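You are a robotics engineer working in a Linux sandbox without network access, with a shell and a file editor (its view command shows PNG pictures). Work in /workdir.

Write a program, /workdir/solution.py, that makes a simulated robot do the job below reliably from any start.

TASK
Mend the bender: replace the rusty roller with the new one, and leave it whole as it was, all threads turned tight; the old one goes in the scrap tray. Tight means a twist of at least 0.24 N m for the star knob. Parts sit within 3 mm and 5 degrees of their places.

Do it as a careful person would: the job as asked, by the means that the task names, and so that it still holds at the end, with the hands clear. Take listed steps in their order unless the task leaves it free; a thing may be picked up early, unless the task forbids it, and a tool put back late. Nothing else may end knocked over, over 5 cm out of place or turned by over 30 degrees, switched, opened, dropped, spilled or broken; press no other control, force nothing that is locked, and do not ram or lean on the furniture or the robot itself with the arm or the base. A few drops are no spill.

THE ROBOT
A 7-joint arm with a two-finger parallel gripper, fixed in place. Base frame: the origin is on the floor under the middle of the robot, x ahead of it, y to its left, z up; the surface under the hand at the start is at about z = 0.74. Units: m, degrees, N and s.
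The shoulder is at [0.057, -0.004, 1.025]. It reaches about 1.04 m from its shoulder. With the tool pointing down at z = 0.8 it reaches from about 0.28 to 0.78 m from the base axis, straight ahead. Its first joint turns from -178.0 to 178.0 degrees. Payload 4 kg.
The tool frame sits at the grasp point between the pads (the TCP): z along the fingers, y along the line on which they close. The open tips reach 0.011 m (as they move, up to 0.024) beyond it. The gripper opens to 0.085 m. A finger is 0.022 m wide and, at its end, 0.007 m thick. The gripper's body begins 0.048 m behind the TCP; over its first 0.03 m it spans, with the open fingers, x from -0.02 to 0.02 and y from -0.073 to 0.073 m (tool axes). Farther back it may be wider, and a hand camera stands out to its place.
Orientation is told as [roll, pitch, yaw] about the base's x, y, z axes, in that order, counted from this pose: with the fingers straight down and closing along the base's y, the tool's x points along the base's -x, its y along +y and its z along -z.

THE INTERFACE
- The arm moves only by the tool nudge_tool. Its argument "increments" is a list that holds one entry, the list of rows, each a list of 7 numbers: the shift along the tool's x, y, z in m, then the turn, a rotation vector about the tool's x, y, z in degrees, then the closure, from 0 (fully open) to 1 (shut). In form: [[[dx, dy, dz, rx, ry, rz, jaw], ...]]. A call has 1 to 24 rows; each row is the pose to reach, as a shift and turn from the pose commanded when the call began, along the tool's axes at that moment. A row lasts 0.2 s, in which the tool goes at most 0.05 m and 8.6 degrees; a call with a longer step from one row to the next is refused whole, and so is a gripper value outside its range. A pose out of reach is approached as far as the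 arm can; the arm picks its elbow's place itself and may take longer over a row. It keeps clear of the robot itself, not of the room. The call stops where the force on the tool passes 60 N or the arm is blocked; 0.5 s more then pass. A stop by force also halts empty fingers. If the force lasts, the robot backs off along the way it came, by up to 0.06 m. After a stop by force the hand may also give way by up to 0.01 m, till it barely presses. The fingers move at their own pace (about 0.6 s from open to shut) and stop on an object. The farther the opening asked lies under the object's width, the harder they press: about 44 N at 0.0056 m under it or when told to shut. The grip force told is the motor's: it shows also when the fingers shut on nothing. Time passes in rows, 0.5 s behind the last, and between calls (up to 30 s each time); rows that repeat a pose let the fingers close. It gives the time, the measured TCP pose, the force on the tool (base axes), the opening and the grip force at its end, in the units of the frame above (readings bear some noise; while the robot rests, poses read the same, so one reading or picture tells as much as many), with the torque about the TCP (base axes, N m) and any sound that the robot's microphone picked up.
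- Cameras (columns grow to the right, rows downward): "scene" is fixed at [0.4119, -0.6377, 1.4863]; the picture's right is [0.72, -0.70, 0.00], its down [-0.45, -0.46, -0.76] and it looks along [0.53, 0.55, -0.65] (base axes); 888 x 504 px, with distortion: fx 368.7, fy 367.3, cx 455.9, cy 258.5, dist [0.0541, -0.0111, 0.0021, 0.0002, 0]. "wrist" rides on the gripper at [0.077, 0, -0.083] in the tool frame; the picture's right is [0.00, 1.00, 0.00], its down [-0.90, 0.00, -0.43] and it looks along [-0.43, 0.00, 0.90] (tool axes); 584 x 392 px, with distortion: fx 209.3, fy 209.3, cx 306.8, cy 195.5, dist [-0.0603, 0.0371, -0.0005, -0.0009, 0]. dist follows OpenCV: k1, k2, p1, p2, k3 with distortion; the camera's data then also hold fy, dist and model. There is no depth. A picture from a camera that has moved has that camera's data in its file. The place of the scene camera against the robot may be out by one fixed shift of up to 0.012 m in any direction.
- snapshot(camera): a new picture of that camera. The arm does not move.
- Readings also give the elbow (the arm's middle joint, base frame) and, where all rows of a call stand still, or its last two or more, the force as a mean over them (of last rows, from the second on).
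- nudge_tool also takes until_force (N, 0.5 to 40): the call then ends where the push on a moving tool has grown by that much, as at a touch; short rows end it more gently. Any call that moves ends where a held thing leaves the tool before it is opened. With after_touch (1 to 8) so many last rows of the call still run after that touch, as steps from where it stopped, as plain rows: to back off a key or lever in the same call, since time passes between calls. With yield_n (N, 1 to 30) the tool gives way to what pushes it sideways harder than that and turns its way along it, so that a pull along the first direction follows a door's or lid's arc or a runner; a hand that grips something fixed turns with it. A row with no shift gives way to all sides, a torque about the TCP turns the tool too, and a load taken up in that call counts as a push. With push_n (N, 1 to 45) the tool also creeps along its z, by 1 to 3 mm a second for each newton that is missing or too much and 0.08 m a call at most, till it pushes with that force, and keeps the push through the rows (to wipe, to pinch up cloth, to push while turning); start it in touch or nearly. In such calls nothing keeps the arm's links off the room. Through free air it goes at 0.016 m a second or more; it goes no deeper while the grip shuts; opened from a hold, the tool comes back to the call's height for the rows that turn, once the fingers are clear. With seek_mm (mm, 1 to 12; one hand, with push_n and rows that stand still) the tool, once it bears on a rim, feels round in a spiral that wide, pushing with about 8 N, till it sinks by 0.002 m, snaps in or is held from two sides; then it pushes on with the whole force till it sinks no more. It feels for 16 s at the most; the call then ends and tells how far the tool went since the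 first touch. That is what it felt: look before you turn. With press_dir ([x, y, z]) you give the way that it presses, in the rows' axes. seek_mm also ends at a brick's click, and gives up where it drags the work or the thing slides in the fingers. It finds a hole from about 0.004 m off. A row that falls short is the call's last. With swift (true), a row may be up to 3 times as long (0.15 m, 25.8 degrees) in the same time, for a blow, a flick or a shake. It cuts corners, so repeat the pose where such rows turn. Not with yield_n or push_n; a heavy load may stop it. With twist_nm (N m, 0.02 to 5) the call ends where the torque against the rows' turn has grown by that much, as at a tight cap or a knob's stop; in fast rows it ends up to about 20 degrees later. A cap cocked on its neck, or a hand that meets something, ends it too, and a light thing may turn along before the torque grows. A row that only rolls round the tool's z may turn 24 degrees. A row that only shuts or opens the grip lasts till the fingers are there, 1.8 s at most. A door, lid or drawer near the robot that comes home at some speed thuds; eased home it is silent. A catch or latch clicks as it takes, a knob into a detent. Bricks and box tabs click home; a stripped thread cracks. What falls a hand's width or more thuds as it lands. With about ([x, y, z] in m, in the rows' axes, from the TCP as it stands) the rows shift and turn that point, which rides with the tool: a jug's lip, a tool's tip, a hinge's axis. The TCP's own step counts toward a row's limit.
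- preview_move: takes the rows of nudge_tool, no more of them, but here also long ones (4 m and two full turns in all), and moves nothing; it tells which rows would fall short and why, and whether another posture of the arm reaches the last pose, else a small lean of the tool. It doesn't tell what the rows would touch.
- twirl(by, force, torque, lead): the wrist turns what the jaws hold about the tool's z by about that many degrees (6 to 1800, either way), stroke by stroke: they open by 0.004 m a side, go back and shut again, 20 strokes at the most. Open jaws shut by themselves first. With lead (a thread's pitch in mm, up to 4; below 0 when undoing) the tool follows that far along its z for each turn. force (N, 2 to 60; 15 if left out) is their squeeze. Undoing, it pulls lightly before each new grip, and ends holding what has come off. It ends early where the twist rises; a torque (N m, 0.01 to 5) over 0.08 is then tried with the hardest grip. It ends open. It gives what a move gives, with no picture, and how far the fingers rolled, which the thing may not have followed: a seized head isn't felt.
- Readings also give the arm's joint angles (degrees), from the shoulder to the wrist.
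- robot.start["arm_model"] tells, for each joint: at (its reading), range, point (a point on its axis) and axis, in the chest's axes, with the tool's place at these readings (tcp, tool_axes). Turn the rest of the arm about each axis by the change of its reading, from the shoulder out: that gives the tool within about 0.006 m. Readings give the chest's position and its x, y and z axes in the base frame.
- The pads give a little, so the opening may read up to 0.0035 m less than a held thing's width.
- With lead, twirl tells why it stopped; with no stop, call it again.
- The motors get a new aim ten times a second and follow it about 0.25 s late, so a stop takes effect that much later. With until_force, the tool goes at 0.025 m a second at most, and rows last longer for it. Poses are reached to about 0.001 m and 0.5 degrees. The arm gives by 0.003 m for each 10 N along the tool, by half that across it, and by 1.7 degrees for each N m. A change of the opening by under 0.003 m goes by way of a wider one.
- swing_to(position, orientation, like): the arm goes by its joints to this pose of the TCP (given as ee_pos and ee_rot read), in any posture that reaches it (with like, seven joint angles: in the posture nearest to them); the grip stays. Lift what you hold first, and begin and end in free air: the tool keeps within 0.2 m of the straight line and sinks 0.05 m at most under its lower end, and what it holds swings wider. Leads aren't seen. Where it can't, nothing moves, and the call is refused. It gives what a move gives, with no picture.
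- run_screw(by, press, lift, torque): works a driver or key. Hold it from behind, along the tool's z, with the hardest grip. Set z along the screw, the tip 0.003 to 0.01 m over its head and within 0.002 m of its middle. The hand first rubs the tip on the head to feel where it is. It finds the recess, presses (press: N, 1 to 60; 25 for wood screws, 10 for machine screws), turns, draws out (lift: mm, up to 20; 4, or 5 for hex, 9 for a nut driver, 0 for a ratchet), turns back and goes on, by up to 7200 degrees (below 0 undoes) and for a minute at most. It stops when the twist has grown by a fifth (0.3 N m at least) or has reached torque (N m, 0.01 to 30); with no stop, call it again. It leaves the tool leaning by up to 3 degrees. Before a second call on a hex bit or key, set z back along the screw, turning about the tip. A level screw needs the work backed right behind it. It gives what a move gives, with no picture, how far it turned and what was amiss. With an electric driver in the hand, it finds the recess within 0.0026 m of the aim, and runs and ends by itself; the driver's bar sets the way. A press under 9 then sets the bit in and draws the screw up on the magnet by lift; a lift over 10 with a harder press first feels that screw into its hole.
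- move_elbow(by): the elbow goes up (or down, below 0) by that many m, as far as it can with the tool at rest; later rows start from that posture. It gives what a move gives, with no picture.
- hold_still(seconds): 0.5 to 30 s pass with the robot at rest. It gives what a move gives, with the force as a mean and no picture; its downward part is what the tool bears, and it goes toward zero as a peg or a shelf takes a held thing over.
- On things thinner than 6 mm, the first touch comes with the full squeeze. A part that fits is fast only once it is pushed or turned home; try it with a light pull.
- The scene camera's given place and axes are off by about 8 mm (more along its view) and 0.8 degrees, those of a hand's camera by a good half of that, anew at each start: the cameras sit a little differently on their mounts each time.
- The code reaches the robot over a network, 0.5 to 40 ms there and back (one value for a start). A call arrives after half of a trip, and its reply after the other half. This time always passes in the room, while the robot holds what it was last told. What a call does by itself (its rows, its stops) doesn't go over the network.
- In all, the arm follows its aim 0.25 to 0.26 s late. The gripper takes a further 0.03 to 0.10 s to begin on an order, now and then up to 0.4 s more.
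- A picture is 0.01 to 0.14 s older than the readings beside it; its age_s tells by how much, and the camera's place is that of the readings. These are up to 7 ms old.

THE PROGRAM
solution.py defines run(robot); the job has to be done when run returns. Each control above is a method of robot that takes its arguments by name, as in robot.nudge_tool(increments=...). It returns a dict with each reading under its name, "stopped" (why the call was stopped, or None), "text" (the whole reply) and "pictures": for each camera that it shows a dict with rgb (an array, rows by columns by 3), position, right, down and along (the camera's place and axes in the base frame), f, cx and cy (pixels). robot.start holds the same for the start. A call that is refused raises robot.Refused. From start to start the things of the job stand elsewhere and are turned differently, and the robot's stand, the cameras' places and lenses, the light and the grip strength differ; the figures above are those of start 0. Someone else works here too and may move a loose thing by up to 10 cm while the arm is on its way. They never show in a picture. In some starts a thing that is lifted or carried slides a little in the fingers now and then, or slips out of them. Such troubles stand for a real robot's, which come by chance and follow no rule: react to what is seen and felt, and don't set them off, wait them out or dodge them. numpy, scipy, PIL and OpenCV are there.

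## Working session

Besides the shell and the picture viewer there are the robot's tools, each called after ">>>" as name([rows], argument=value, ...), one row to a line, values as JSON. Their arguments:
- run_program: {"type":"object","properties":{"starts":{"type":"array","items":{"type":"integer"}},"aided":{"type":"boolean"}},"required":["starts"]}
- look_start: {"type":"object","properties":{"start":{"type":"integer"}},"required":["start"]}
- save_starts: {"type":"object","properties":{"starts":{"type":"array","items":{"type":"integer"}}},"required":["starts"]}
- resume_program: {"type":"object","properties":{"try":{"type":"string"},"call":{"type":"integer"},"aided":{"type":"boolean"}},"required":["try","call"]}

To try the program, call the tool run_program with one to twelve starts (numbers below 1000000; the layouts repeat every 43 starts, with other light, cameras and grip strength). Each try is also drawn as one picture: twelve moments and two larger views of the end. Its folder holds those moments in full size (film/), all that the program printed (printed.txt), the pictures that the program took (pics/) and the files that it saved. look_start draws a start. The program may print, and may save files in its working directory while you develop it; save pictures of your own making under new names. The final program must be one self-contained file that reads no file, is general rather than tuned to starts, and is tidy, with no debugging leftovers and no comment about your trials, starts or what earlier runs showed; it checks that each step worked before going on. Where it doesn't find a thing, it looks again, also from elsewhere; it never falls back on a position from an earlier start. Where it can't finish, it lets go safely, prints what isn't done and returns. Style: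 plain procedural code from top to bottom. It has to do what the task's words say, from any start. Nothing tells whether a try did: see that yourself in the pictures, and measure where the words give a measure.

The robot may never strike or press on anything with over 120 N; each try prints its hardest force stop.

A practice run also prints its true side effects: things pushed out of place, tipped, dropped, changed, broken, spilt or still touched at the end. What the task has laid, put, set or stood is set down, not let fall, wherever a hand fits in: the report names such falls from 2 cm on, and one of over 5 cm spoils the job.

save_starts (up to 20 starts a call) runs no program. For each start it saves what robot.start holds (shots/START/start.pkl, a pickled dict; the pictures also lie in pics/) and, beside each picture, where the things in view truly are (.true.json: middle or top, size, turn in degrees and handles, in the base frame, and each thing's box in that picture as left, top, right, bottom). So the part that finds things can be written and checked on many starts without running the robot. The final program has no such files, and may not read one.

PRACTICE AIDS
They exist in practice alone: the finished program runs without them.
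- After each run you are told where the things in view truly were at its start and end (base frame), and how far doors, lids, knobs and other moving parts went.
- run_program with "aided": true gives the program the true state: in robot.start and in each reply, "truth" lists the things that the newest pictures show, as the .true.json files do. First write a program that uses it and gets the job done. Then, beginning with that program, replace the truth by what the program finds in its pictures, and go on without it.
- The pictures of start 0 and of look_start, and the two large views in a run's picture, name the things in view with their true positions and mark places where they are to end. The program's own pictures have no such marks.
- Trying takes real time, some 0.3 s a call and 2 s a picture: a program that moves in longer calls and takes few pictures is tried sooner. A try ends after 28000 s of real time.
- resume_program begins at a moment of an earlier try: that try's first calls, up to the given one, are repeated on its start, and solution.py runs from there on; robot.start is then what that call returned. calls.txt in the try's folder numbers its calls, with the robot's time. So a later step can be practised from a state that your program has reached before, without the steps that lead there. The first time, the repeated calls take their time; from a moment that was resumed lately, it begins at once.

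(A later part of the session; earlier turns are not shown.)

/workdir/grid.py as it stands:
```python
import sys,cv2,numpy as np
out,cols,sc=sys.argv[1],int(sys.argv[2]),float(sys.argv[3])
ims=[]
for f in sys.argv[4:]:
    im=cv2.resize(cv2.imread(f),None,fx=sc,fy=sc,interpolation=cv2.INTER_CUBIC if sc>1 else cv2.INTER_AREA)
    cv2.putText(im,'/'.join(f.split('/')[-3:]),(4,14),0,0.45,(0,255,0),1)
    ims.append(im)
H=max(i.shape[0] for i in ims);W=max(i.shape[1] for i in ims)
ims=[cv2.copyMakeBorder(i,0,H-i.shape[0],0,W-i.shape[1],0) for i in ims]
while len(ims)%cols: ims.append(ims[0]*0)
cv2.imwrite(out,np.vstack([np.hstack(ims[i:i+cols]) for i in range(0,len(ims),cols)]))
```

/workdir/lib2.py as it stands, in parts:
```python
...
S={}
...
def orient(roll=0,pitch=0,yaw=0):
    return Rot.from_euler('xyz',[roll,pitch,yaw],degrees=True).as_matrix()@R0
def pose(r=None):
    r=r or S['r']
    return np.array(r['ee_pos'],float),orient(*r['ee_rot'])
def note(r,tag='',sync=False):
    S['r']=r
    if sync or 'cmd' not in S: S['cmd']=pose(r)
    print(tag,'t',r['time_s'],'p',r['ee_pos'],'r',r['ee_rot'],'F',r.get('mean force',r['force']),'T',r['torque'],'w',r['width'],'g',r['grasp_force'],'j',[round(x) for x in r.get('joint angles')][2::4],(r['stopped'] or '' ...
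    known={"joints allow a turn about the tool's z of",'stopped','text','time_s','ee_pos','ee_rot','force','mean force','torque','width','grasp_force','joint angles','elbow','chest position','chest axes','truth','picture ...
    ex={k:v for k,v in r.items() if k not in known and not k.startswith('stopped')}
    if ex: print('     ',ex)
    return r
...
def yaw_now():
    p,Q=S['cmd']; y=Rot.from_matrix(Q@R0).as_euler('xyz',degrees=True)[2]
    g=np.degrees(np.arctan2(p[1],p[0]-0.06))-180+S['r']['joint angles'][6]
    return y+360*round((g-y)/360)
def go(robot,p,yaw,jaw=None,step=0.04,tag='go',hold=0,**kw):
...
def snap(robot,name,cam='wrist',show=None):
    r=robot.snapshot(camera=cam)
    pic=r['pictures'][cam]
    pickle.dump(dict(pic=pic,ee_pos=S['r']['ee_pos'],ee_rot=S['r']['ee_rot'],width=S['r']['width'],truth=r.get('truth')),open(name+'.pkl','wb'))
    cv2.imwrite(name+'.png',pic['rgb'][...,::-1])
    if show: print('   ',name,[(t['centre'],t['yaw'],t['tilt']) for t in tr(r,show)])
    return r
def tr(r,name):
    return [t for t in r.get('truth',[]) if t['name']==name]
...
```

View /workdir/v/g.png

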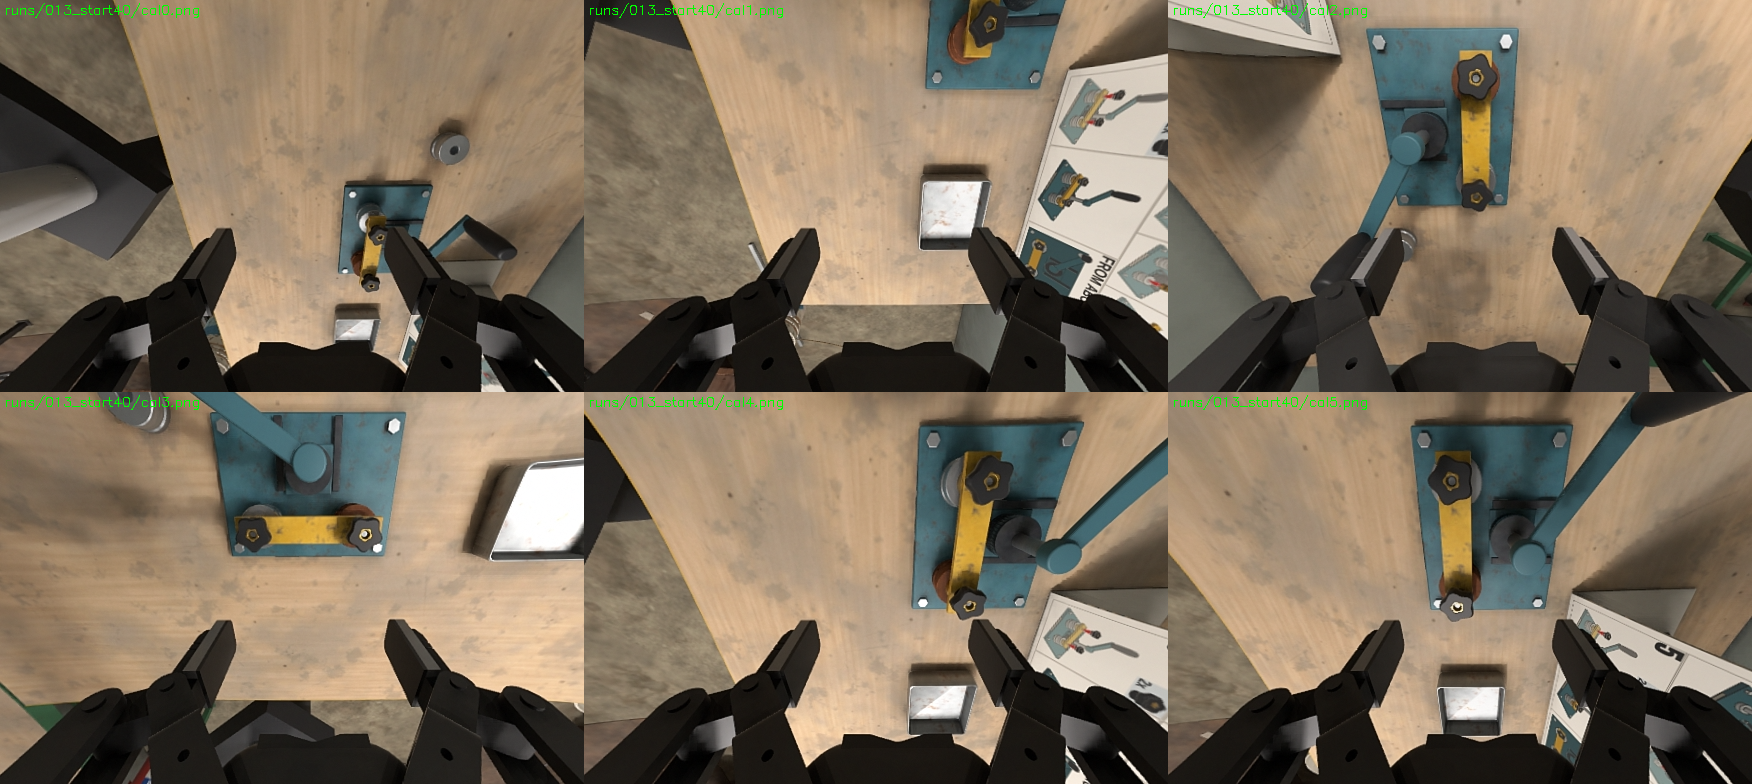

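View /workdir/v/g2.png

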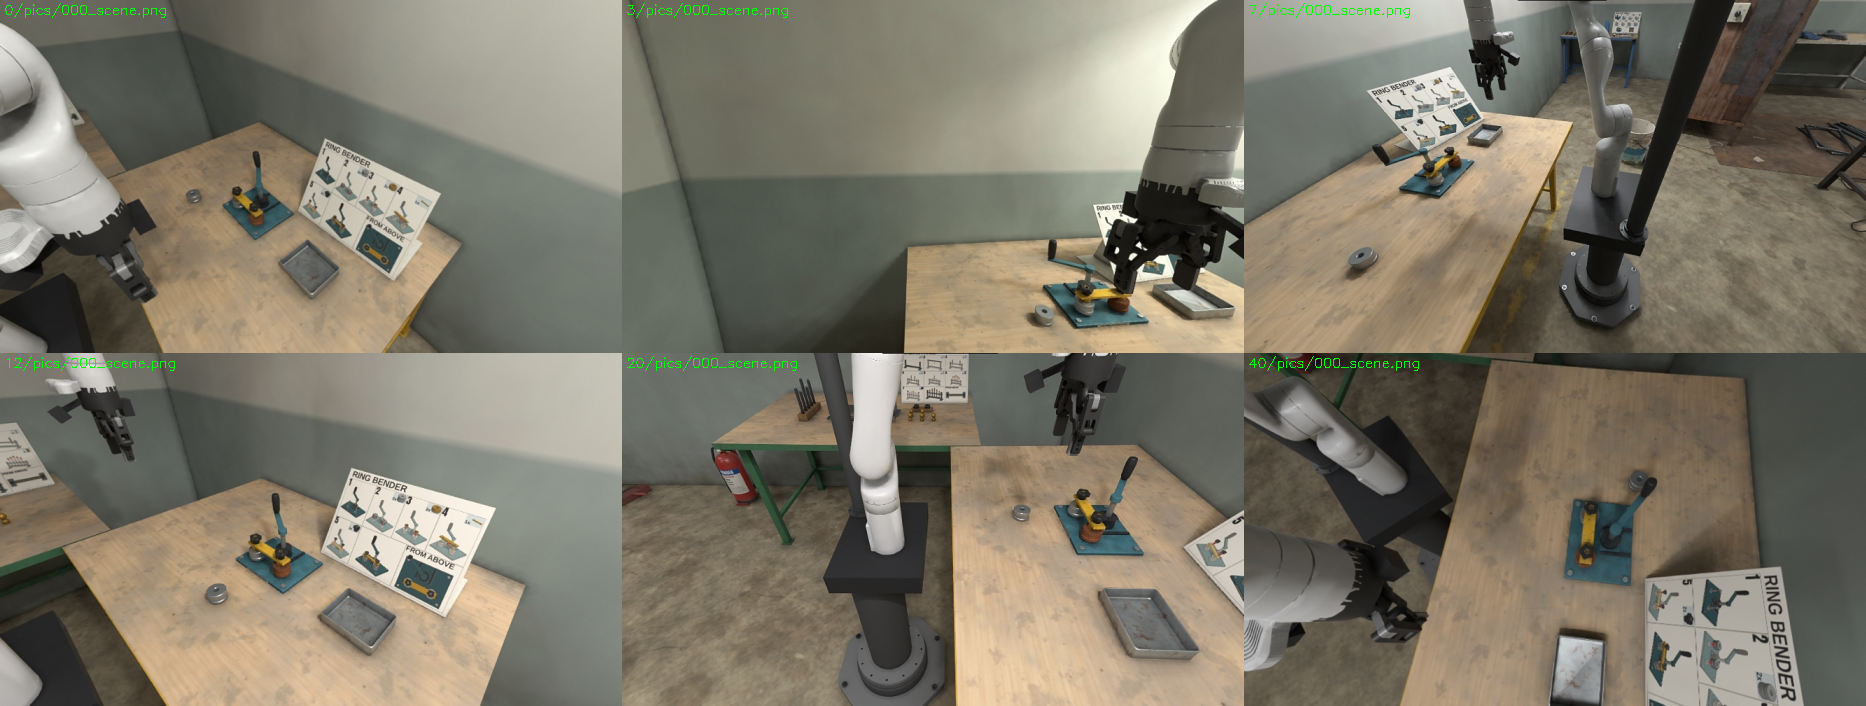

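```bash
cd /workdir && ls runs/010_start1 | grep png; python3 grid.py v/g.png 3 1 runs/010_start1/{bar_over,bar_held,col_over,col_held,new_over,new_held,rus_over,post_over,post_side}.png
```

```text
bar_above.png
bar_around.png
bar_grip.png
bar_held.png
bar_over.png
bar_up.png
col_above.png
col_around.png
col_grip.png
col_held.png
col_over.png
col_up.png
film.png
new_around.png
new_grip.png
new_over.png
new_over2.png
new_up.png
post_over.png
post_side.png
rus_11.png
rus_2.png
rus_5.png
rus_8.png
rus_above.png
rus_around.png
rus_grip.png
rus_held.png
rus_over.png[ WARN:0@0.071] global loadsave.cpp:275 findDecoder imread_('runs/010_start1/new_held.png'): can't open/read file: check file path/integrity
Traceback (most recent call last):
  File "/workdir/grid.py", line 5, in <module>
    im=cv2.resize(cv2.imread(f),None,fx=sc,fy=sc,interpolation=cv2.INTER_CUBIC if sc>1 else cv2.INTER_AREA)
cv2.error: OpenCV(4.12.0) /io/opencv/modules/imgproc/src/resize.cpp:4208: error: (-215:Assertion failed) !ssize.empty() in function 'resize'
```

```bash
cd /workdir && python3 grid.py v/g.png 3 1 runs/010_start1/{bar_over,bar_held,bar_above,col_over,col_held,new_over,new_up,rus_over,post_over}.png; ls runs/011_start1 runs/012_start1 runs/009_start1| grep png | tr '\n' ' '
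```

```text
bar_above.png bar_around.png bar_grip.png bar_held.png bar_over.png bar_up.png col_above.png col_around.png col_grip.png col_held.png col_over.png col_up.png film.png k2_above.png k2_held.png k2_off.png new_around.png new_grip.png new_over.png new_up.png post_over.png post_side.png rus_above.png rus_around.png rus_grip.png rus_held.png rus_over.png rus_up.png b0.png b1.png b2.png b3.png bar_around.png bar_grip.png bar_over.png bar_up.png c0.png c1.png col_around.png col_grip.png col_on.png col_over.png col_up.png film.png r0.png r0s.png r1.png r2.png rol_on.png bar_on.png film.png k0.png k1.png k1_0.png k1_1.png k1_around.png k1_grip.png k1_over.png k1_tight.png k1_up.png k2.png k3.png k4.png k5.png 
```

View /workdir/v/g.png

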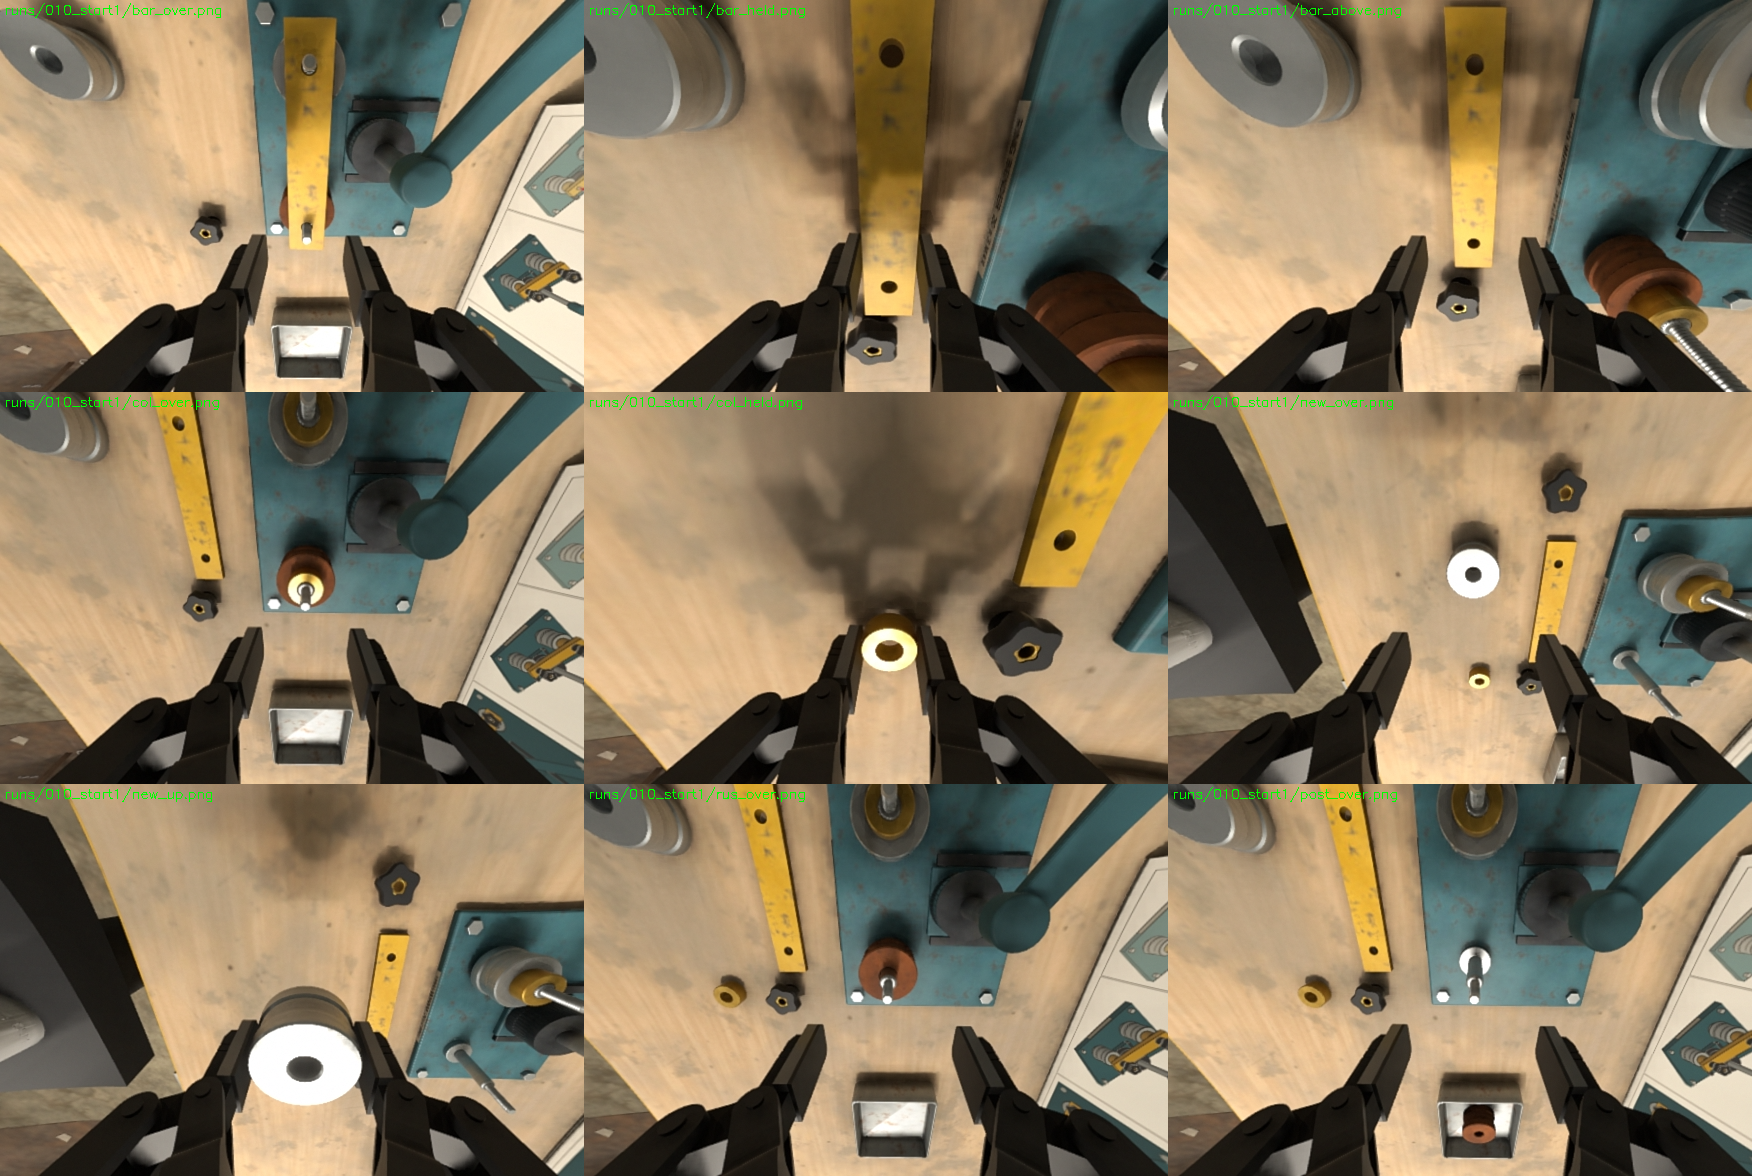

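```bash
cd /workdir && cat lib2.py > solution.py && cat >> solution.py <<'EOF'
def run(robot):
    note(robot.start); S['jaw']=0
    import json
    bs=tr(robot.start,'bridge bar')
    if not bs:
        go(robot,pose()[0]*[1,0,1]+[0,0.3,0.05],yaw_now())
        bs=tr(robot.snapshot(camera='scene'),'bridge bar')
    b=bs[0]
    phi=(b['yaw']+180)%180-90; c=np.array(b['centre']); c[2]=0
    print('phi',phi,b)
    M=Rot.from_euler('z',phi,degrees=True).as_matrix()
    go(robot,pose()[0]*[1,1,0]+[0,0,1.1],yaw_now())
    def over(q,z,y,name,ahead=0.045):
        d=orient(0,0,phi+y)[:,0]
        p=c+M@[q[0],q[1],0]+(ahead-0.077)*d; p[2]=z
        go(robot,p,phi+y,hold=4); return snap(robot,name)
    r=over((0.0,0.1),1.10,-270,'c0')
    new=[t for t in tr(r,'roller')+tr(robot.start,'roller') if t['centre'][2]<0.765]
    over((0.04,0),0.98,-270,'c1')
    over((0.04,0),0.98,-180,'c2')
    r=over((-0.04,0.1),1.10,-180,'c3')
    new+=[t for t in tr(r,'roller') if t['centre'][2]<0.765]
    over((0.04,0),0.98,-90,'c4')
    over((-0.03,-0.02),0.92,-90,'c5')
    over((0.0,-0.058),0.90,-90,'c6',0)
    over((-0.02,-0.33),0.96,-90,'tray')
    if new:
        q=M.T@(np.array(new[-1]['centre'])-c)
        over((q[0]-0.03,q[1]+0.03),0.98,-90,'new0')
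        over(q,0.96,-90,'new1',0)
    snap(robot,'scene','scene')
EOF
```

```text
(no output)
```

>>> run_program(starts=[0,3,7,12,20,40,45,48,51,57,66,75], aided=true)

```text
start 0: the program ran to its end; ended at 39 s after 27 calls; force stops 0; side effects: none; picture: runs/014_start0/film.png
truly, at the start (base frame, m): roller middle [0.688, 0.083, 0.776], turned -90.0 degrees; brass collar middle [0.688, 0.083, 0.799], turned -90.0 degrees; roller middle [0.58, 0.256, 0.756], turned -32.0 degrees; bridge bar middle [0.688, 0.025, 0.811], turned -90.0 degrees; star knob middle [0.688, 0.083, 0.827], turned -90.0 degrees; star knob middle [0.688, -0.033, 0.827], turned -90.0 degrees; rusty roller middle [0.688, -0.033, 0.776], turned -90.0 degrees; scrap tray top [0.698, -0.305, 0.744], turned -90.0 degrees
truly, at the end (base frame, m): roller middle [0.688, 0.083, 0.776], turned -90.0 degrees; brass collar middle [0.688, 0.083, 0.799], turned -90.0 degrees; roller middle [0.58, 0.256, 0.756], turned -32.0 degrees; bridge bar middle [0.688, 0.025, 0.811], turned -90.0 degrees; star knob middle [0.688, 0.083, 0.827], turned -90.0 degrees; star knob middle [0.688, -0.033, 0.827], turned -90.0 degrees; rusty roller middle [0.688, -0.033, 0.776], turned -90.0 degrees; scrap tray top [0.698, -0.305, 0.744], turned -90.0 degrees; bender crank middle [0.769, 0.054, 0.823], turned to 0.0 degrees (shut 0.0, open 360.0)
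truly, parts that move: bender crank turns from 0 (shut) to 360 (open) degrees: 0 at the start, 0 to 0 on the way, 0 at the end
 bar', 'centre': [0.688, 0.025, 0.811], 'size': [0.164, 0.03, 0.008], 'yaw': -90.0, 'tilt': 0, 'foot_top_z': [0.807, 0.815]}
go t 0.8 p [0.3627, -0.2806, 1.0994] r [0.0, 0.0, 0.0] F [0.8, -0.1, 0.5] T [0.01, 0.01, -0.01] w 0.0851 g 0.0 j [6, -135] 
go t 4.7 p [0.6713, 0.137, 1.0985] r [0.0, -0.1, 85.2] F [-0.8, -0.5, 0.7] T [-0.01, 0.02, 0.02] w 0.0851 g 0.1 j [-13, -108] 
      {'out of reach, approached as far as the arm can': 'row 14 (row 14: joint 6 at its end (1 is at the shoulder); short by 0.027 m and 5.0 degrees)'}
fix t 5.4 p [0.6726, 0.1381, 1.0976] r [-0.1, -0.1, 85.7] F [-0.2, 0.4, 0.3] T [0.0, -0.01, 0.01] w 0.0851 g 0.0 j [-13, -108] 
      {'out of reach, approached as far as the arm can': 'row 1 (row 1: joint 6 at its end (1 is at the shoulder); short by 0.024 m and 4.0 degrees)'}
go t 8.0 p [0.705, 0.0357, 0.9792] r [-0.1, -0.1, 85.7] F [0.02, -0.12, -0.52] T [0.02, 0.02, -0.02] w 0.0851 g 0.0 j [-14, -102] 
fix t 9.6 p [0.7278, 0.0556, 0.9794] r [0.0, 0.0, 90.0] F [0.27, 0.2, 0.22] T [0.01, -0.01, 0.0] w 0.0851 g 0.1 j [-13, -97] 
go t 13.4 p [0.6963, 0.0238, 0.981] r [0.2, 0.1, -180.0] F [0.25, 0.05, -0.01] T [-0.03, -0.01, -0.01] w 0.0851 g 0.1 j [-28, -11] 
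go t 15.8 p [0.6174, 0.1255, 1.0977] r [0.2, 0.1, -180.0] F [-0.49, 0.05, -0.04] T [0.01, -0.01, -0.03] w 0.0851 g 0.1 j [-30, -22] 
go t 19.6 p [0.7277, -0.0086, 0.9794] r [0.5, 0.0, -89.9] F [0.3, -0.26, 0.06] T [-0.04, -0.01, 0.0] w 0.0851 g 0.0 j [-39, 82] 
go t 21.7 p [0.658, -0.0291, 0.9202] r [0.2, -0.1, -90.0] F [-0.34, 0.16, -0.29] T [0.02, 0.01, -0.06] w 0.0851 g 0.1 j [-43, 73] 
go t 23.8 p [0.6891, -0.1127, 0.9019] r [0.2, -0.1, -90.0] F [0.05, -0.37, 0.09] T [0.04, 0.01, 0.03] w 0.0851 g 0.0 j [-41, 84] 
fix t 25.3 p [0.6881, -0.109, 0.8999] r [0.2, -0.1, -90.0] F [0.03, -0.09, 0.05] T [-0.02, 0.0, -0.03] w 0.0851 g 0.0 j [-41, 83] 
go t 28.3 p [0.6679, -0.335, 0.9572] r [-0.1, -0.1, -89.9] F [-0.26, -0.27, 0.1] T [0.01, 0.01, 0.01] w 0.0851 g 0.1 j [-38, 118] 
fix t 30.0 p [0.6667, -0.3368, 0.9602] r [0.1, -0.2, -89.9] F [-0.1, -0.04, -0.09] T [-0.03, -0.01, -0.01] w 0.0851 g 0.0 j [-38, 118] 
go t 34.9 p [0.5496, 0.2527, 0.9819] r [0.2, 0.1, -89.9] F [0.05, 0.32, 0.08] T [0.01, 0.0, 0.0] w 0.0851 g 0.1 j [-42, 44] 
go t 36.9 p [0.5799, 0.1776, 0.9632] r [0.2, 0.1, -89.9] F [0.28, -0.26, 0.25] T [-0.02, 0.01, 0.01] w 0.0851 g 0.1 j [-43, 52] 
fix t 38.5 p [0.5799, 0.1791, 0.9603] r [0.2, 0.1, -89.9] F [0.11, 0.18, -0.36] T [0.02, 0.02, 0.0] w 0.0851 g 0.0 j [-43, 51]

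start 3: the program ran to its end; ended at 35 s after 23 calls; force stops 0; side effects: none; picture: runs/014_start3/film.png
truly, at the start (base frame, m): roller middle [0.638, 0.133, 0.776], turned -90.0 degrees; brass collar middle [0.638, 0.133, 0.799], turned -90.0 degrees; roller middle [0.628, 0.269, 0.756], turned 177.0 degrees; brass collar middle [0.638, 0.017, 0.799], turned -90.0 degrees; bridge bar middle [0.638, 0.075, 0.811], turned -90.0 degrees; star knob middle [0.638, 0.133, 0.827], turned -90.0 degrees; star knob middle [0.638, 0.017, 0.827], turned -90.0 degrees; rusty roller middle [0.638, 0.017, 0.776], turned -90.0 degrees; scrap tray top [0.648, -0.255, 0.744], turned -90.0 degrees
truly, at the end (base frame, m): roller middle [0.638, 0.133, 0.776], turned -90.0 degrees; brass collar middle [0.638, 0.133, 0.799], turned -90.0 degrees; roller middle [0.628, 0.269, 0.756], turned 177.0 degrees; brass collar middle [0.638, 0.017, 0.799], turned -90.0 degrees; bridge bar middle [0.638, 0.075, 0.811], turned -90.0 degrees; star knob middle [0.638, 0.133, 0.827], turned -90.0 degrees; star knob middle [0.638, 0.017, 0.827], turned -90.0 degrees; rusty roller middle [0.638, 0.017, 0.776], turned -90.0 degrees; scrap tray top [0.648, -0.255, 0.744], turned -90.0 degrees; bender crank middle [0.719, 0.104, 0.823], turned to 0.0 degrees (shut 0.0, open 360.0)
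truly, parts that move: bender crank turns from 0 (shut) to 360 (open) degrees: 0 at the start, 0 to 0 on the way, 0 at the end
 t 0.0 p [0.3319, 0.3183, 1.1073] r [0.0, 0.0, 0.0] F [1.0, 0.0, 0.8] T [0.02, -0.01, -0.03] w 0.0851 g 0.1 j [2, 131] 
phi 0.0 {'name': 'bridge bar', 'centre': [0.638, 0.075, 0.811], 'size': [0.164, 0.03, 0.008], 'yaw': -90.0, 'tilt': 0, 'foot_top_z': [0.807, 0.815]}
go t 0.8 p [0.3318, 0.3181, 1.0989] r [0.0, 0.0, 0.0] F [0.4, -0.1, 0.4] T [0.02, 0.0, 0.03] w 0.0851 g 0.1 j [2, 131] 
go t 5.3 p [0.5118, 0.252, 1.1] r [0.1, -0.3, -159.0] F [-1.0, 0.0, -0.5] T [0.01, -0.06, 0.01] w 0.0851 g 0.0 j [35, 4] 
go t 9.4 p [0.6373, 0.2072, 1.0993] r [0.1, 0.1, 89.9] F [0.0, 0.03, 0.29] T [-0.05, -0.02, 0.03] w 0.0851 g 0.1 j [48, -101] 
go t 11.8 p [0.6807, 0.1064, 0.9808] r [0.1, 0.1, 89.9] F [0.35, -0.27, -0.4] T [-0.02, 0.0, 0.01] w 0.0851 g 0.1 j [51, -83] 
go t 15.6 p [0.6454, 0.0748, 0.9805] r [0.1, -0.1, 179.9] F [0.15, -0.14, 0.03] T [-0.01, -0.01, 0.0] w 0.0851 g 0.0 j [36, 7] 
go t 18.0 p [0.5652, 0.1755, 1.1002] r [0.1, -0.1, 179.9] F [-0.35, -0.01, 0.48] T [0.02, 0.02, 0.0] w 0.0851 g 0.0 j [36, -7] 
go t 21.8 p [0.6789, 0.0435, 0.9804] r [-0.1, 0.1, -89.8] F [0.08, 0.19, -0.11] T [0.01, -0.03, 0.04] w 0.0851 g 0.1 j [18, 93] 
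go t 23.8 p [0.6083, 0.0241, 0.9203] r [-0.1, 0.1, -89.8] F [-0.19, -0.34, -0.52] T [0.0, -0.01, -0.01] w 0.0851 g 0.0 j [17, 96] 
go t 25.8 p [0.6387, -0.0608, 0.8995] r [-0.1, 0.1, -89.8] F [0.19, -0.4, -0.23] T [0.01, -0.01, 0.02] w 0.0851 g 0.0 j [17, 105] 
go t 28.4 p [0.619, -0.2874, 0.9594] r [-0.1, 0.1, -89.8] F [0.26, -0.26, 0.23] T [0.02, 0.03, 0.0] w 0.0851 g 0.0 j [17, 124] 
go t 32.5 p [0.5958, 0.2666, 0.9792] r [0.0, 0.0, -89.9] F [-0.08, 0.38, -0.07] T [0.0, 0.0, -0.02] w 0.0851 g 0.0 j [15, 70] 
go t 34.5 p [0.6281, 0.1901, 0.96] r [0.0, 0.0, -89.9] F [0.02, -0.5, -0.16] T [-0.01, 0.01, 0.03] w 0.0851 g 0.0 j [16, 78]

start 7: the program ran to its end; ended at 39 s after 31 calls; force stops 0; side effects: none; picture: runs/014_start7/film.png
truly, at the start (base frame, m): roller middle [0.688, 0.133, 0.776], turned -90.0 degrees; brass collar middle [0.688, 0.133, 0.799], turned -90.0 degrees; roller middle [0.668, 0.453, 0.756], turned -125.0 degrees; brass collar middle [0.688, 0.017, 0.799], turned -90.0 degrees; bridge bar middle [0.688, 0.075, 0.811], turned -90.0 degrees; star knob middle [0.688, 0.133, 0.827], turned -90.0 degrees; star knob middle [0.688, 0.017, 0.827], turned -90.0 degrees; rusty roller middle [0.688, 0.017, 0.776], turned -90.0 degrees; scrap tray top [0.698, -0.255, 0.744], turned -90.0 degrees; bender crank middle [0.769, 0.104, 0.823], turned to 0.0 degrees (shut 0.0, open 360.0)
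truly, at the end (base frame, m): roller middle [0.688, 0.133, 0.776], turned -90.0 degrees; brass collar middle [0.688, 0.133, 0.799], turned -90.0 degrees; roller middle [0.668, 0.453, 0.756], turned -125.0 degrees; brass collar middle [0.688, 0.017, 0.799], turned -90.0 degrees; bridge bar middle [0.688, 0.075, 0.811], turned -90.0 degrees; star knob middle [0.688, 0.133, 0.827], turned -90.0 degrees; star knob middle [0.688, 0.017, 0.827], turned -90.0 degrees; rusty roller middle [0.688, 0.017, 0.776], turned -90.0 degrees; scrap tray top [0.698, -0.255, 0.744], turned -90.0 degrees; bender crank middle [0.769, 0.104, 0.823], turned to 0.0 degrees (shut 0.0, open 360.0)
truly, parts that move: bender crank turns from 0 (shut) to 360 (open) degrees: 0 at the start, 0 to 0 on the way, 0 at the end
F [0.32, 0.0, -0.09] T [-0.02, 0.01, 0.0] w 0.0849 g 0.1 j [90, 20] 
fix t 16.6 p [0.6963, 0.0748, 0.9803] r [0.1, 0.3, -180.0] F [0.16, -0.14, -0.18] T [0.0, -0.01, -0.01] w 0.0849 g 0.1 j [96, -30] 
go t 18.3 p [0.6191, 0.1698, 1.0947] r [-0.3, 0.5, 179.7] F [0.3, 0.3, 0.3] T [-0.03, 0.02, 0.0] w 0.0849 g 0.1 j [97, -39] 
      {'out of reach, approached as far as the arm can': 'row 5 (row 5: joint 1 at its end (1 is at the shoulder); short by 0.008 m and 0.0 degrees)'}
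fix t 19.1 p [0.6182, 0.17, 1.0961] r [-0.4, 0.4, 179.7] F [-0.4, -0.5, 0.6] T [-0.04, -0.01, 0.04] w 0.0849 g 0.1 j [97, -40] 
      {'out of reach, approached as far as the arm can': 'row 1 (row 1: joint 1 at its end (1 is at the shoulder); short by 0.007 m and 1.0 degrees)'}
go t 22.9 p [0.7306, 0.038, 0.9754] r [0.4, 0.4, -90.4] F [0.04, -0.15, -0.21] T [-0.03, -0.01, -0.01] w 0.0849 g 0.1 j [95, 72] 
fix t 24.4 p [0.7279, 0.0439, 0.9806] r [0.0, -0.2, -89.9] F [0.08, 0.12, -0.13] T [0.0, -0.01, -0.02] w 0.0849 g 0.0 j [95, 72] 
go t 26.5 p [0.6572, 0.0233, 0.9199] r [0.0, -0.2, -89.9] F [-0.13, 0.18, -0.53] T [0.01, -0.01, 0.02] w 0.0849 g 0.0 j [91, 52] 
go t 28.5 p [0.6892, -0.0602, 0.9007] r [0.0, -0.2, -89.9] F [0.05, -0.3, -0.05] T [-0.01, -0.01, 0.0] w 0.0849 g 0.0 j [93, 65] 
go t 31.0 p [0.6676, -0.2847, 0.9628] r [0.0, -0.2, -89.9] F [-0.29, -0.48, 0.25] T [0.03, -0.03, -0.02] w 0.0849 g 0.0 j [93, 99] 
fix t 32.5 p [0.6681, -0.2879, 0.9602] r [-0.1, 0.2, -89.9] F [0.0, -0.12, -0.1] T [0.0, 0.0, 0.0] w 0.0849 g 0.1 j [93, 100] 
go t 35.7 p [0.6483, 0.2036, 0.9736] r [-0.1, -0.1, -90.1] F [-0.1, 0.4, 0.9] T [0.01, 0.01, -0.02] w 0.0849 g 0.0 j [91, 43] 
      {'out of reach, approached as far as the arm can': 'row 13 (row 13: joint 1 at its end (1 is at the shoulder); short by 0.012 m and 0.0 degrees)'}
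fix t 36.4 p [0.6483, 0.2046, 0.9736] r [-0.1, 0.1, -90.0] F [-0.4, 0.1, 0.2] T [-0.01, 0.04, 0.0] w 0.0849 g 0.1 j [91, 43] 
      {'out of reach, approached as far as the arm can': 'row 1 (row 1: joint 1 at its end (1 is at the shoulder); short by 0.035 m and 0.0 degrees)'}
go t 38.4 p [0.6773, 0.1297, 0.9546] r [-0.1, 0.1, -90.0] F [0.16, -0.16, 0.25] T [-0.03, 0.01, -0.02] w 0.0849 g 0.1 j [91, 51] 
fix t 39.3 p [0.6743, 0.1871, 0.9554] r [0.3, 0.3, -90.6] F [-0.5, 0.2, 1.1] T [-0.02, -0.02, 0.01] w 0.0849 g 0.0 j [97, 48] 
      {'out of reach, approached as far as the arm can': 'row 2 (row 2: joint 1 at its end (1 is at the shoulder); short by 0.013 m and 0.0 degrees)'}

start 12: the program ran to its end; ended at 38 s after 25 calls; force stops 0; side effects: none; picture: runs/014_start12/film.png
truly, at the start (base frame, m): roller middle [0.638, -0.017, 0.776], turned -90.0 degrees; brass collar middle [0.638, -0.017, 0.799], turned -90.0 degrees; roller middle [0.461, -0.064, 0.756], turned 57.0 degrees; brass collar middle [0.638, -0.133, 0.799], turned -90.0 degrees; bridge bar middle [0.638, -0.075, 0.811], turned -90.0 degrees; star knob middle [0.638, -0.017, 0.827], turned -90.0 degrees; star knob middle [0.638, -0.133, 0.827], turned -90.0 degrees; rusty roller middle [0.638, -0.133, 0.776], turned -90.0 degrees; scrap tray top [0.648, -0.405, 0.744], turned -90.0 degrees
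truly, at the end (base frame, m): roller middle [0.638, -0.017, 0.776], turned -90.0 degrees; brass collar middle [0.638, -0.017, 0.799], turned -90.0 degrees; roller middle [0.461, -0.064, 0.756], turned 57.0 degrees; brass collar middle [0.638, -0.133, 0.799], turned -90.0 degrees; bridge bar middle [0.638, -0.075, 0.811], turned -90.0 degrees; star knob middle [0.638, -0.017, 0.827], turned -90.0 degrees; star knob middle [0.638, -0.133, 0.827], turned -90.0 degrees; rusty roller middle [0.638, -0.133, 0.776], turned -90.0 degrees; scrap tray top [0.648, -0.405, 0.744], turned -90.0 degrees; bender crank middle [0.719, -0.046, 0.823], turned to 0.0 degrees (shut 0.0, open 360.0); scrap tray middle [0.648, -0.405, 0.757], turned -90.0 degrees
truly, parts that move: bender crank turns from 0 (shut) to 360 (open) degrees: 0 at the start, 0 to 0 on the way, 0 at the end
 t 0.0 p [0.4344, 0.2009, 1.0956] r [0.1, 0.0, 0.0] F [0.5, -0.8, 0.7] T [0.02, 0.01, -0.01] w 0.0852 g 0.1 j [-31, 143] 
phi 0.0 {'name': 'bridge bar', 'centre': [0.638, -0.075, 0.811], 'size': [0.164, 0.03, 0.008], 'yaw': -90.0, 'tilt': 0, 'foot_top_z': [0.807, 0.815]}
go t 0.8 p [0.4339, 0.2016, 1.1006] r [0.1, 0.0, 0.0] F [-0.2, 0.0, -0.3] T [-0.01, 0.0, -0.05] w 0.0852 g 0.0 j [-31, 143] 
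go t 5.3 p [0.5544, 0.1152, 1.1002] r [0.0, -0.1, -158.8] F [-0.2, -0.1, -1.1] T [0.02, 0.0, -0.02] w 0.0852 g 0.1 j [2, 9] 
go t 9.5 p [0.6381, 0.0576, 1.1009] r [-0.1, 0.0, 90.0] F [-0.16, -0.08, 0.1] T [0.01, -0.02, -0.01] w 0.0852 g 0.1 j [24, -88] 
go t 11.9 p [0.6781, -0.043, 0.9822] r [-0.1, 0.0, 90.0] F [0.2, -0.14, -0.38] T [0.02, 0.0, 0.02] w 0.0852 g 0.1 j [23, -77] 
go t 15.7 p [0.6468, -0.0753, 0.9805] r [0.1, -0.1, 179.9] F [0.05, -0.04, -0.12] T [-0.03, 0.01, 0.0] w 0.0852 g 0.0 j [6, 10] 
go t 18.2 p [0.5662, 0.0249, 1.1006] r [0.1, -0.1, 179.9] F [-0.21, 0.26, 0.2] T [-0.02, -0.02, -0.01] w 0.0852 g 0.1 j [6, -1] 
go t 22.0 p [0.6788, -0.1078, 0.9811] r [-0.1, 0.0, -90.0] F [0.36, -0.14, -0.08] T [0.01, 0.02, -0.01] w 0.0852 g 0.1 j [-12, 96] 
go t 24.0 p [0.6085, -0.1268, 0.921] r [-0.1, 0.0, -90.0] F [-0.26, -0.19, -0.38] T [-0.03, -0.01, -0.01] w 0.0852 g 0.0 j [-13, 97] 
go t 26.0 p [0.6369, -0.2117, 0.8999] r [-0.1, 0.0, -90.0] F [0.24, -0.57, -0.27] T [-0.01, 0.04, 0.01] w 0.0852 g 0.1 j [-12, 105] 
go t 28.6 p [0.6192, -0.416, 0.9548] r [0.3, -0.3, -90.0] F [-0.2, 1.0, -0.7] T [0.01, 0.01, 0.0] w 0.0852 g 0.0 j [-10, 126] 
      {'out of reach, approached as far as the arm can': 'row 6 (row 6: joint 4 at its end (1 is at the shoulder); short by 0.023 m and 0.0 degrees)'}
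fix t 29.6 p [0.6172, -0.4186, 0.9556] r [0.4, -0.2, -90.0] F [0.6, 0.8, 0.8] T [0.0, 0.01, -0.01] w 0.0852 g 0.1 j [-10, 127] 
      {'out of reach, approached as far as the arm can': 'row 1 (row 1: joint 4 at its end (1 is at the shoulder); short by 0.019 m and 1.0 degrees)'}
go t 34.0 p [0.4324, -0.0466, 0.9696] r [0.4, -0.2, -90.0] F [0.08, 0.15, -0.2] T [-0.04, 0.02, -0.02] w 0.0852 g 0.1 j [-19, 91] 
fix t 35.5 p [0.4295, -0.0663, 0.9799] r [0.1, 0.1, -90.0] F [-0.07, 0.23, 0.15] T [-0.04, -0.01, -0.01] w 0.0852 g 0.0 j [-18, 95] 
go t 37.5 p [0.4598, -0.1414, 0.9616] r [0.1, 0.1, -90.0] F [0.11, -0.1, -0.15] T [0.02, 0.02, -0.01] w 0.0852 g 0.0 j [-15, 104]

start 20: the program ran to its end; ended at 30 s after 22 calls; force stops 0; side effects: none; picture: runs/014_start20/film.png
truly, at the start (base frame, m): roller middle [0.638, 0.133, 0.776], turned -90.0 degrees; brass collar middle [0.638, 0.133, 0.799], turned -90.0 degrees; roller middle [0.469, 0.136, 0.756], turned -41.0 degrees; brass collar middle [0.638, 0.017, 0.799], turned -90.0 degrees; bridge bar middle [0.638, 0.075, 0.811], turned -90.0 degrees; star knob middle [0.638, 0.133, 0.827], turned -90.0 degrees; star knob middle [0.638, 0.017, 0.827], turned -90.0 degrees; rusty roller middle [0.638, 0.017, 0.776], turned -90.0 degrees; scrap tray top [0.648, -0.255, 0.744], turned -90.0 degrees; bender crank middle [0.719, 0.104, 0.823], turned to 0.0 degrees (shut 0.0, open 360.0); scrap tray middle [0.648, -0.255, 0.757], turned -90.0 degrees
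truly, at the end (base frame, m): roller middle [0.638, 0.133, 0.776], turned -90.0 degrees; brass collar middle [0.638, 0.133, 0.799], turned -90.0 degrees; roller middle [0.469, 0.136, 0.756], turned -41.0 degrees; brass collar middle [0.638, 0.017, 0.799], turned -90.0 degrees; bridge bar middle [0.638, 0.075, 0.811], turned -90.0 degrees; star knob middle [0.638, 0.133, 0.827], turned -90.0 degrees; star knob middle [0.638, 0.017, 0.827], turned -90.0 degrees; rusty roller middle [0.638, 0.017, 0.776], turned -90.0 degrees; scrap tray top [0.648, -0.255, 0.744], turned -90.0 degrees; bender crank middle [0.719, 0.104, 0.823], turned to 0.0 degrees (shut 0.0, open 360.0); scrap tray middle [0.648, -0.255, 0.757], turned -90.0 degrees
truly, parts that move: bender crank turns from 0 (shut) to 360 (open) degrees: 0 at the start, 0 to 0 on the way, 0 at the end
 t 0.0 p [0.4525, -0.0808, 1.0895] r [0.0, 0.0, 0.0] F [-0.1, -0.4, -0.2] T [0.01, -0.03, -0.02] w 0.0854 g 0.2 j [18, -164] 
phi 0.0 {'name': 'bridge bar', 'centre': [0.638, 0.075, 0.811], 'size': [0.164, 0.03, 0.008], 'yaw': -90.0, 'tilt': 0, 'foot_top_z': [0.807, 0.815]}
go t 0.8 p [0.4528, -0.0807, 1.1002] r [0.0, 0.0, 0.0] F [-0.1, 0.0, -0.8] T [0.03, 0.04, 0.01] w 0.0854 g 0.1 j [19, -164] 
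go t 4.6 p [0.6389, 0.2069, 1.0999] r [-0.2, -0.1, 90.1] F [0.15, 0.02, 0.27] T [-0.04, -0.01, 0.03] w 0.0854 g 0.0 j [-1, -110] 
go t 7.0 p [0.6772, 0.1078, 0.9799] r [-0.1, 0.1, 90.0] F [0.24, 0.0, -0.46] T [0.0, 0.01, -0.01] w 0.0854 g 0.0 j [0, -100] 
go t 10.8 p [0.6463, 0.0752, 0.9799] r [0.2, 0.2, 179.9] F [-0.09, 0.29, -0.1] T [0.02, 0.01, 0.0] w 0.0854 g 0.0 j [-20, -16] 
go t 13.3 p [0.5666, 0.1749, 1.0999] r [0.0, -0.1, 179.9] F [-0.07, 0.32, 0.21] T [0.0, -0.01, -0.04] w 0.0854 g 0.1 j [-23, -27] 
go t 17.1 p [0.6784, 0.0434, 0.9801] r [-0.1, 0.1, -90.1] F [0.11, -0.04, -0.16] T [-0.01, -0.02, -0.03] w 0.0854 g 0.1 j [-37, 73] 
go t 19.1 p [0.6082, 0.0229, 0.9202] r [-0.1, 0.1, -90.1] F [-0.1, 0.04, -0.25] T [-0.07, 0.01, 0.02] w 0.0854 g 0.0 j [-40, 67] 
go t 21.1 p [0.6384, -0.0598, 0.8995] r [-0.1, 0.1, -90.1] F [0.26, -0.19, -0.21] T [0.03, 0.01, -0.02] w 0.0854 g 0.1 j [-38, 77] 
go t 23.8 p [0.6182, -0.2869, 0.9607] r [-0.1, 0.1, -90.1] F [-0.21, -0.28, 0.25] T [0.01, -0.01, -0.01] w 0.0854 g 0.1 j [-39, 103] 
go t 27.6 p [0.4393, 0.1336, 0.9803] r [0.0, 0.1, -90.1] F [-0.15, 0.46, -0.03] T [-0.01, 0.0, 0.01] w 0.0854 g 0.1 j [-49, 52] 
go t 29.6 p [0.4696, 0.0581, 0.9615] r [-0.1, 0.1, -90.1] F [0.01, -0.06, -0.07] T [0.03, 0.01, -0.01] w 0.0854 g 0.0 j [-46, 62]

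start 40: the program ran to its end; ended at 31 s after 25 calls; force stops 0; side effects: none; picture: runs/014_start40/film.png
truly, at the start (base frame, m): roller middle [0.439, -0.463, 0.776], turned -135.0 degrees; brass collar middle [0.439, -0.463, 0.799], turned -135.0 degrees; roller middle [0.625, -0.463, 0.756], turned 75.0 degrees; brass collar middle [0.357, -0.545, 0.799], turned -135.0 degrees; bridge bar middle [0.398, -0.504, 0.811], turned -135.0 degrees; star knob middle [0.439, -0.463, 0.827], turned -135.0 degrees; star knob middle [0.357, -0.545, 0.827], turned -135.0 degrees; rusty roller middle [0.357, -0.545, 0.776], turned -135.0 degrees; scrap tray top [0.172, -0.745, 0.744], turned -135.0 degrees; scrap tray middle [0.172, -0.745, 0.757], turned -135.0 degrees
truly, at the end (base frame, m): roller middle [0.439, -0.463, 0.776], turned -135.0 degrees; brass collar middle [0.439, -0.463, 0.799], turned -135.0 degrees; roller middle [0.625, -0.463, 0.756], turned 75.0 degrees; bridge bar middle [0.398, -0.504, 0.811], turned -135.0 degrees; star knob middle [0.439, -0.463, 0.827], turned -135.0 degrees; star knob middle [0.357, -0.545, 0.827], turned -135.0 degrees; rusty roller middle [0.357, -0.545, 0.776], turned -135.0 degrees; scrap tray top [0.172, -0.745, 0.744], turned -135.0 degrees; bender crank middle [0.476, -0.54, 0.823], turned to 0.0 degrees (shut 0.0, open 360.0)
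truly, parts that move: bender crank turns from 0 (shut) to 360 (open) degrees: 0 at the start, 0 to 0 on the way, 0 at the end
, -0.02] w 0.0851 g 0.1 j [-11, -94] 
go t 6.9 p [0.4484, -0.5086, 0.9792] r [0.1, 0.0, 45.0] F [-0.28, -0.02, -0.35] T [-0.03, 0.0, 0.01] w 0.0851 g 0.0 j [-12, -86] 
go t 10.7 p [0.4039, -0.509, 0.9801] r [0.2, 0.1, 135.0] F [0.01, 0.02, -0.03] T [0.01, 0.0, 0.02] w 0.0851 g 0.0 j [-29, 0] 
go t 13.1 p [0.4172, -0.3823, 1.0996] r [0.2, 0.1, 135.0] F [0.06, 0.25, 0.32] T [0.0, 0.01, 0.01] w 0.0851 g 0.1 j [-33, -9] 
go t 16.8 p [0.4045, -0.555, 0.9802] r [-0.1, 0.0, -134.8] F [-0.14, -0.14, 0.08] T [0.0, 0.0, -0.03] w 0.0851 g 0.0 j [-44, 92] 
go t 18.8 p [0.3399, -0.5189, 0.9198] r [-0.1, 0.0, -134.9] F [-0.29, 0.13, -0.23] T [0.01, 0.02, 0.02] w 0.0851 g 0.1 j [-47, 85] 
go t 20.8 p [0.3019, -0.5987, 0.8989] r [-0.1, 0.0, -134.9] F [-0.07, -0.31, 0.07] T [-0.01, 0.02, -0.01] w 0.0851 g 0.1 j [-44, 96] 
go t 22.5 p [0.1923, -0.6893, 0.9387] r [0.3, -0.1, -134.8] F [0.2, 0.1, -0.3] T [-0.01, 0.0, -0.01] w 0.0851 g 0.0 j [-40, 124] 
      {'out of reach, approached as far as the arm can': 'row 4 (row 4: joint 4 at its end (1 is at the shoulder); short by 0.009 m and 0.0 degrees)'}
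fix t 23.2 p [0.1876, -0.6909, 0.9381] r [0.3, -0.2, -135.1] F [-0.8, 0.1, 0.4] T [-0.03, 0.0, 0.02] w 0.0851 g 0.1 j [-39, 124] 
      {'out of reach, approached as far as the arm can': 'row 1 (row 1: joint 4 at its end (1 is at the shoulder); short by 0.024 m and 1.0 degrees)'}
go t 27.0 p [0.6237, -0.4113, 0.9548] r [0.6, -0.2, -135.0] F [-0.4, 0.4, 0.2] T [-0.05, 0.02, 0.03] w 0.0851 g 0.1 j [-32, 81] 
      {'out of reach, approached as far as the arm can': 'row 14 (row 14: joint 4 at its end (1 is at the shoulder); short by 0.009 m and 0.0 degrees)'}
fix t 27.9 p [0.6164, -0.4189, 0.9605] r [0.7, -0.1, -135.0] F [-0.1, -0.3, -0.5] T [0.0, 0.03, 0.0] w 0.0851 g 0.0 j [-32, 82] 
      {'out of reach, approached as far as the arm can': 'row 1 (row 1: joint 4 at its end (1 is at the shoulder); short by 0.012 m and 1.0 degrees)'}
go t 29.4 p [0.6085, -0.4353, 0.9553] r [1.2, -0.1, -135.0] F [0.8, 0.5, -0.4] T [-0.01, 0.0, -0.01] w 0.0851 g 0.0 j [-32, 82] 
      {'out of reach, approached as far as the arm can': 'row 1 (row 1: joint 4 at its end (1 is at the shoulder); short by 0.01 m and 0.0 degrees)'}
fix t 31.1 p [0.6053, -0.4393, 0.9541] r [1.1, -0.1, -135.0] F [0.3, 0.7, 0.3] T [0.02, 0.04, -0.01] w 0.0851 g 0.2 j [-32, 82] 
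      {'out of reach, approached as far as the arm can': 'row 1 (row 1: joint 4 at its end (1 is at the shoulder); short by 0.025 m and 1.0 degrees)'}

start 45: the program ran to its end; ended at 33 s after 24 calls; force stops 0; side effects: none; picture: runs/014_start45/film.png
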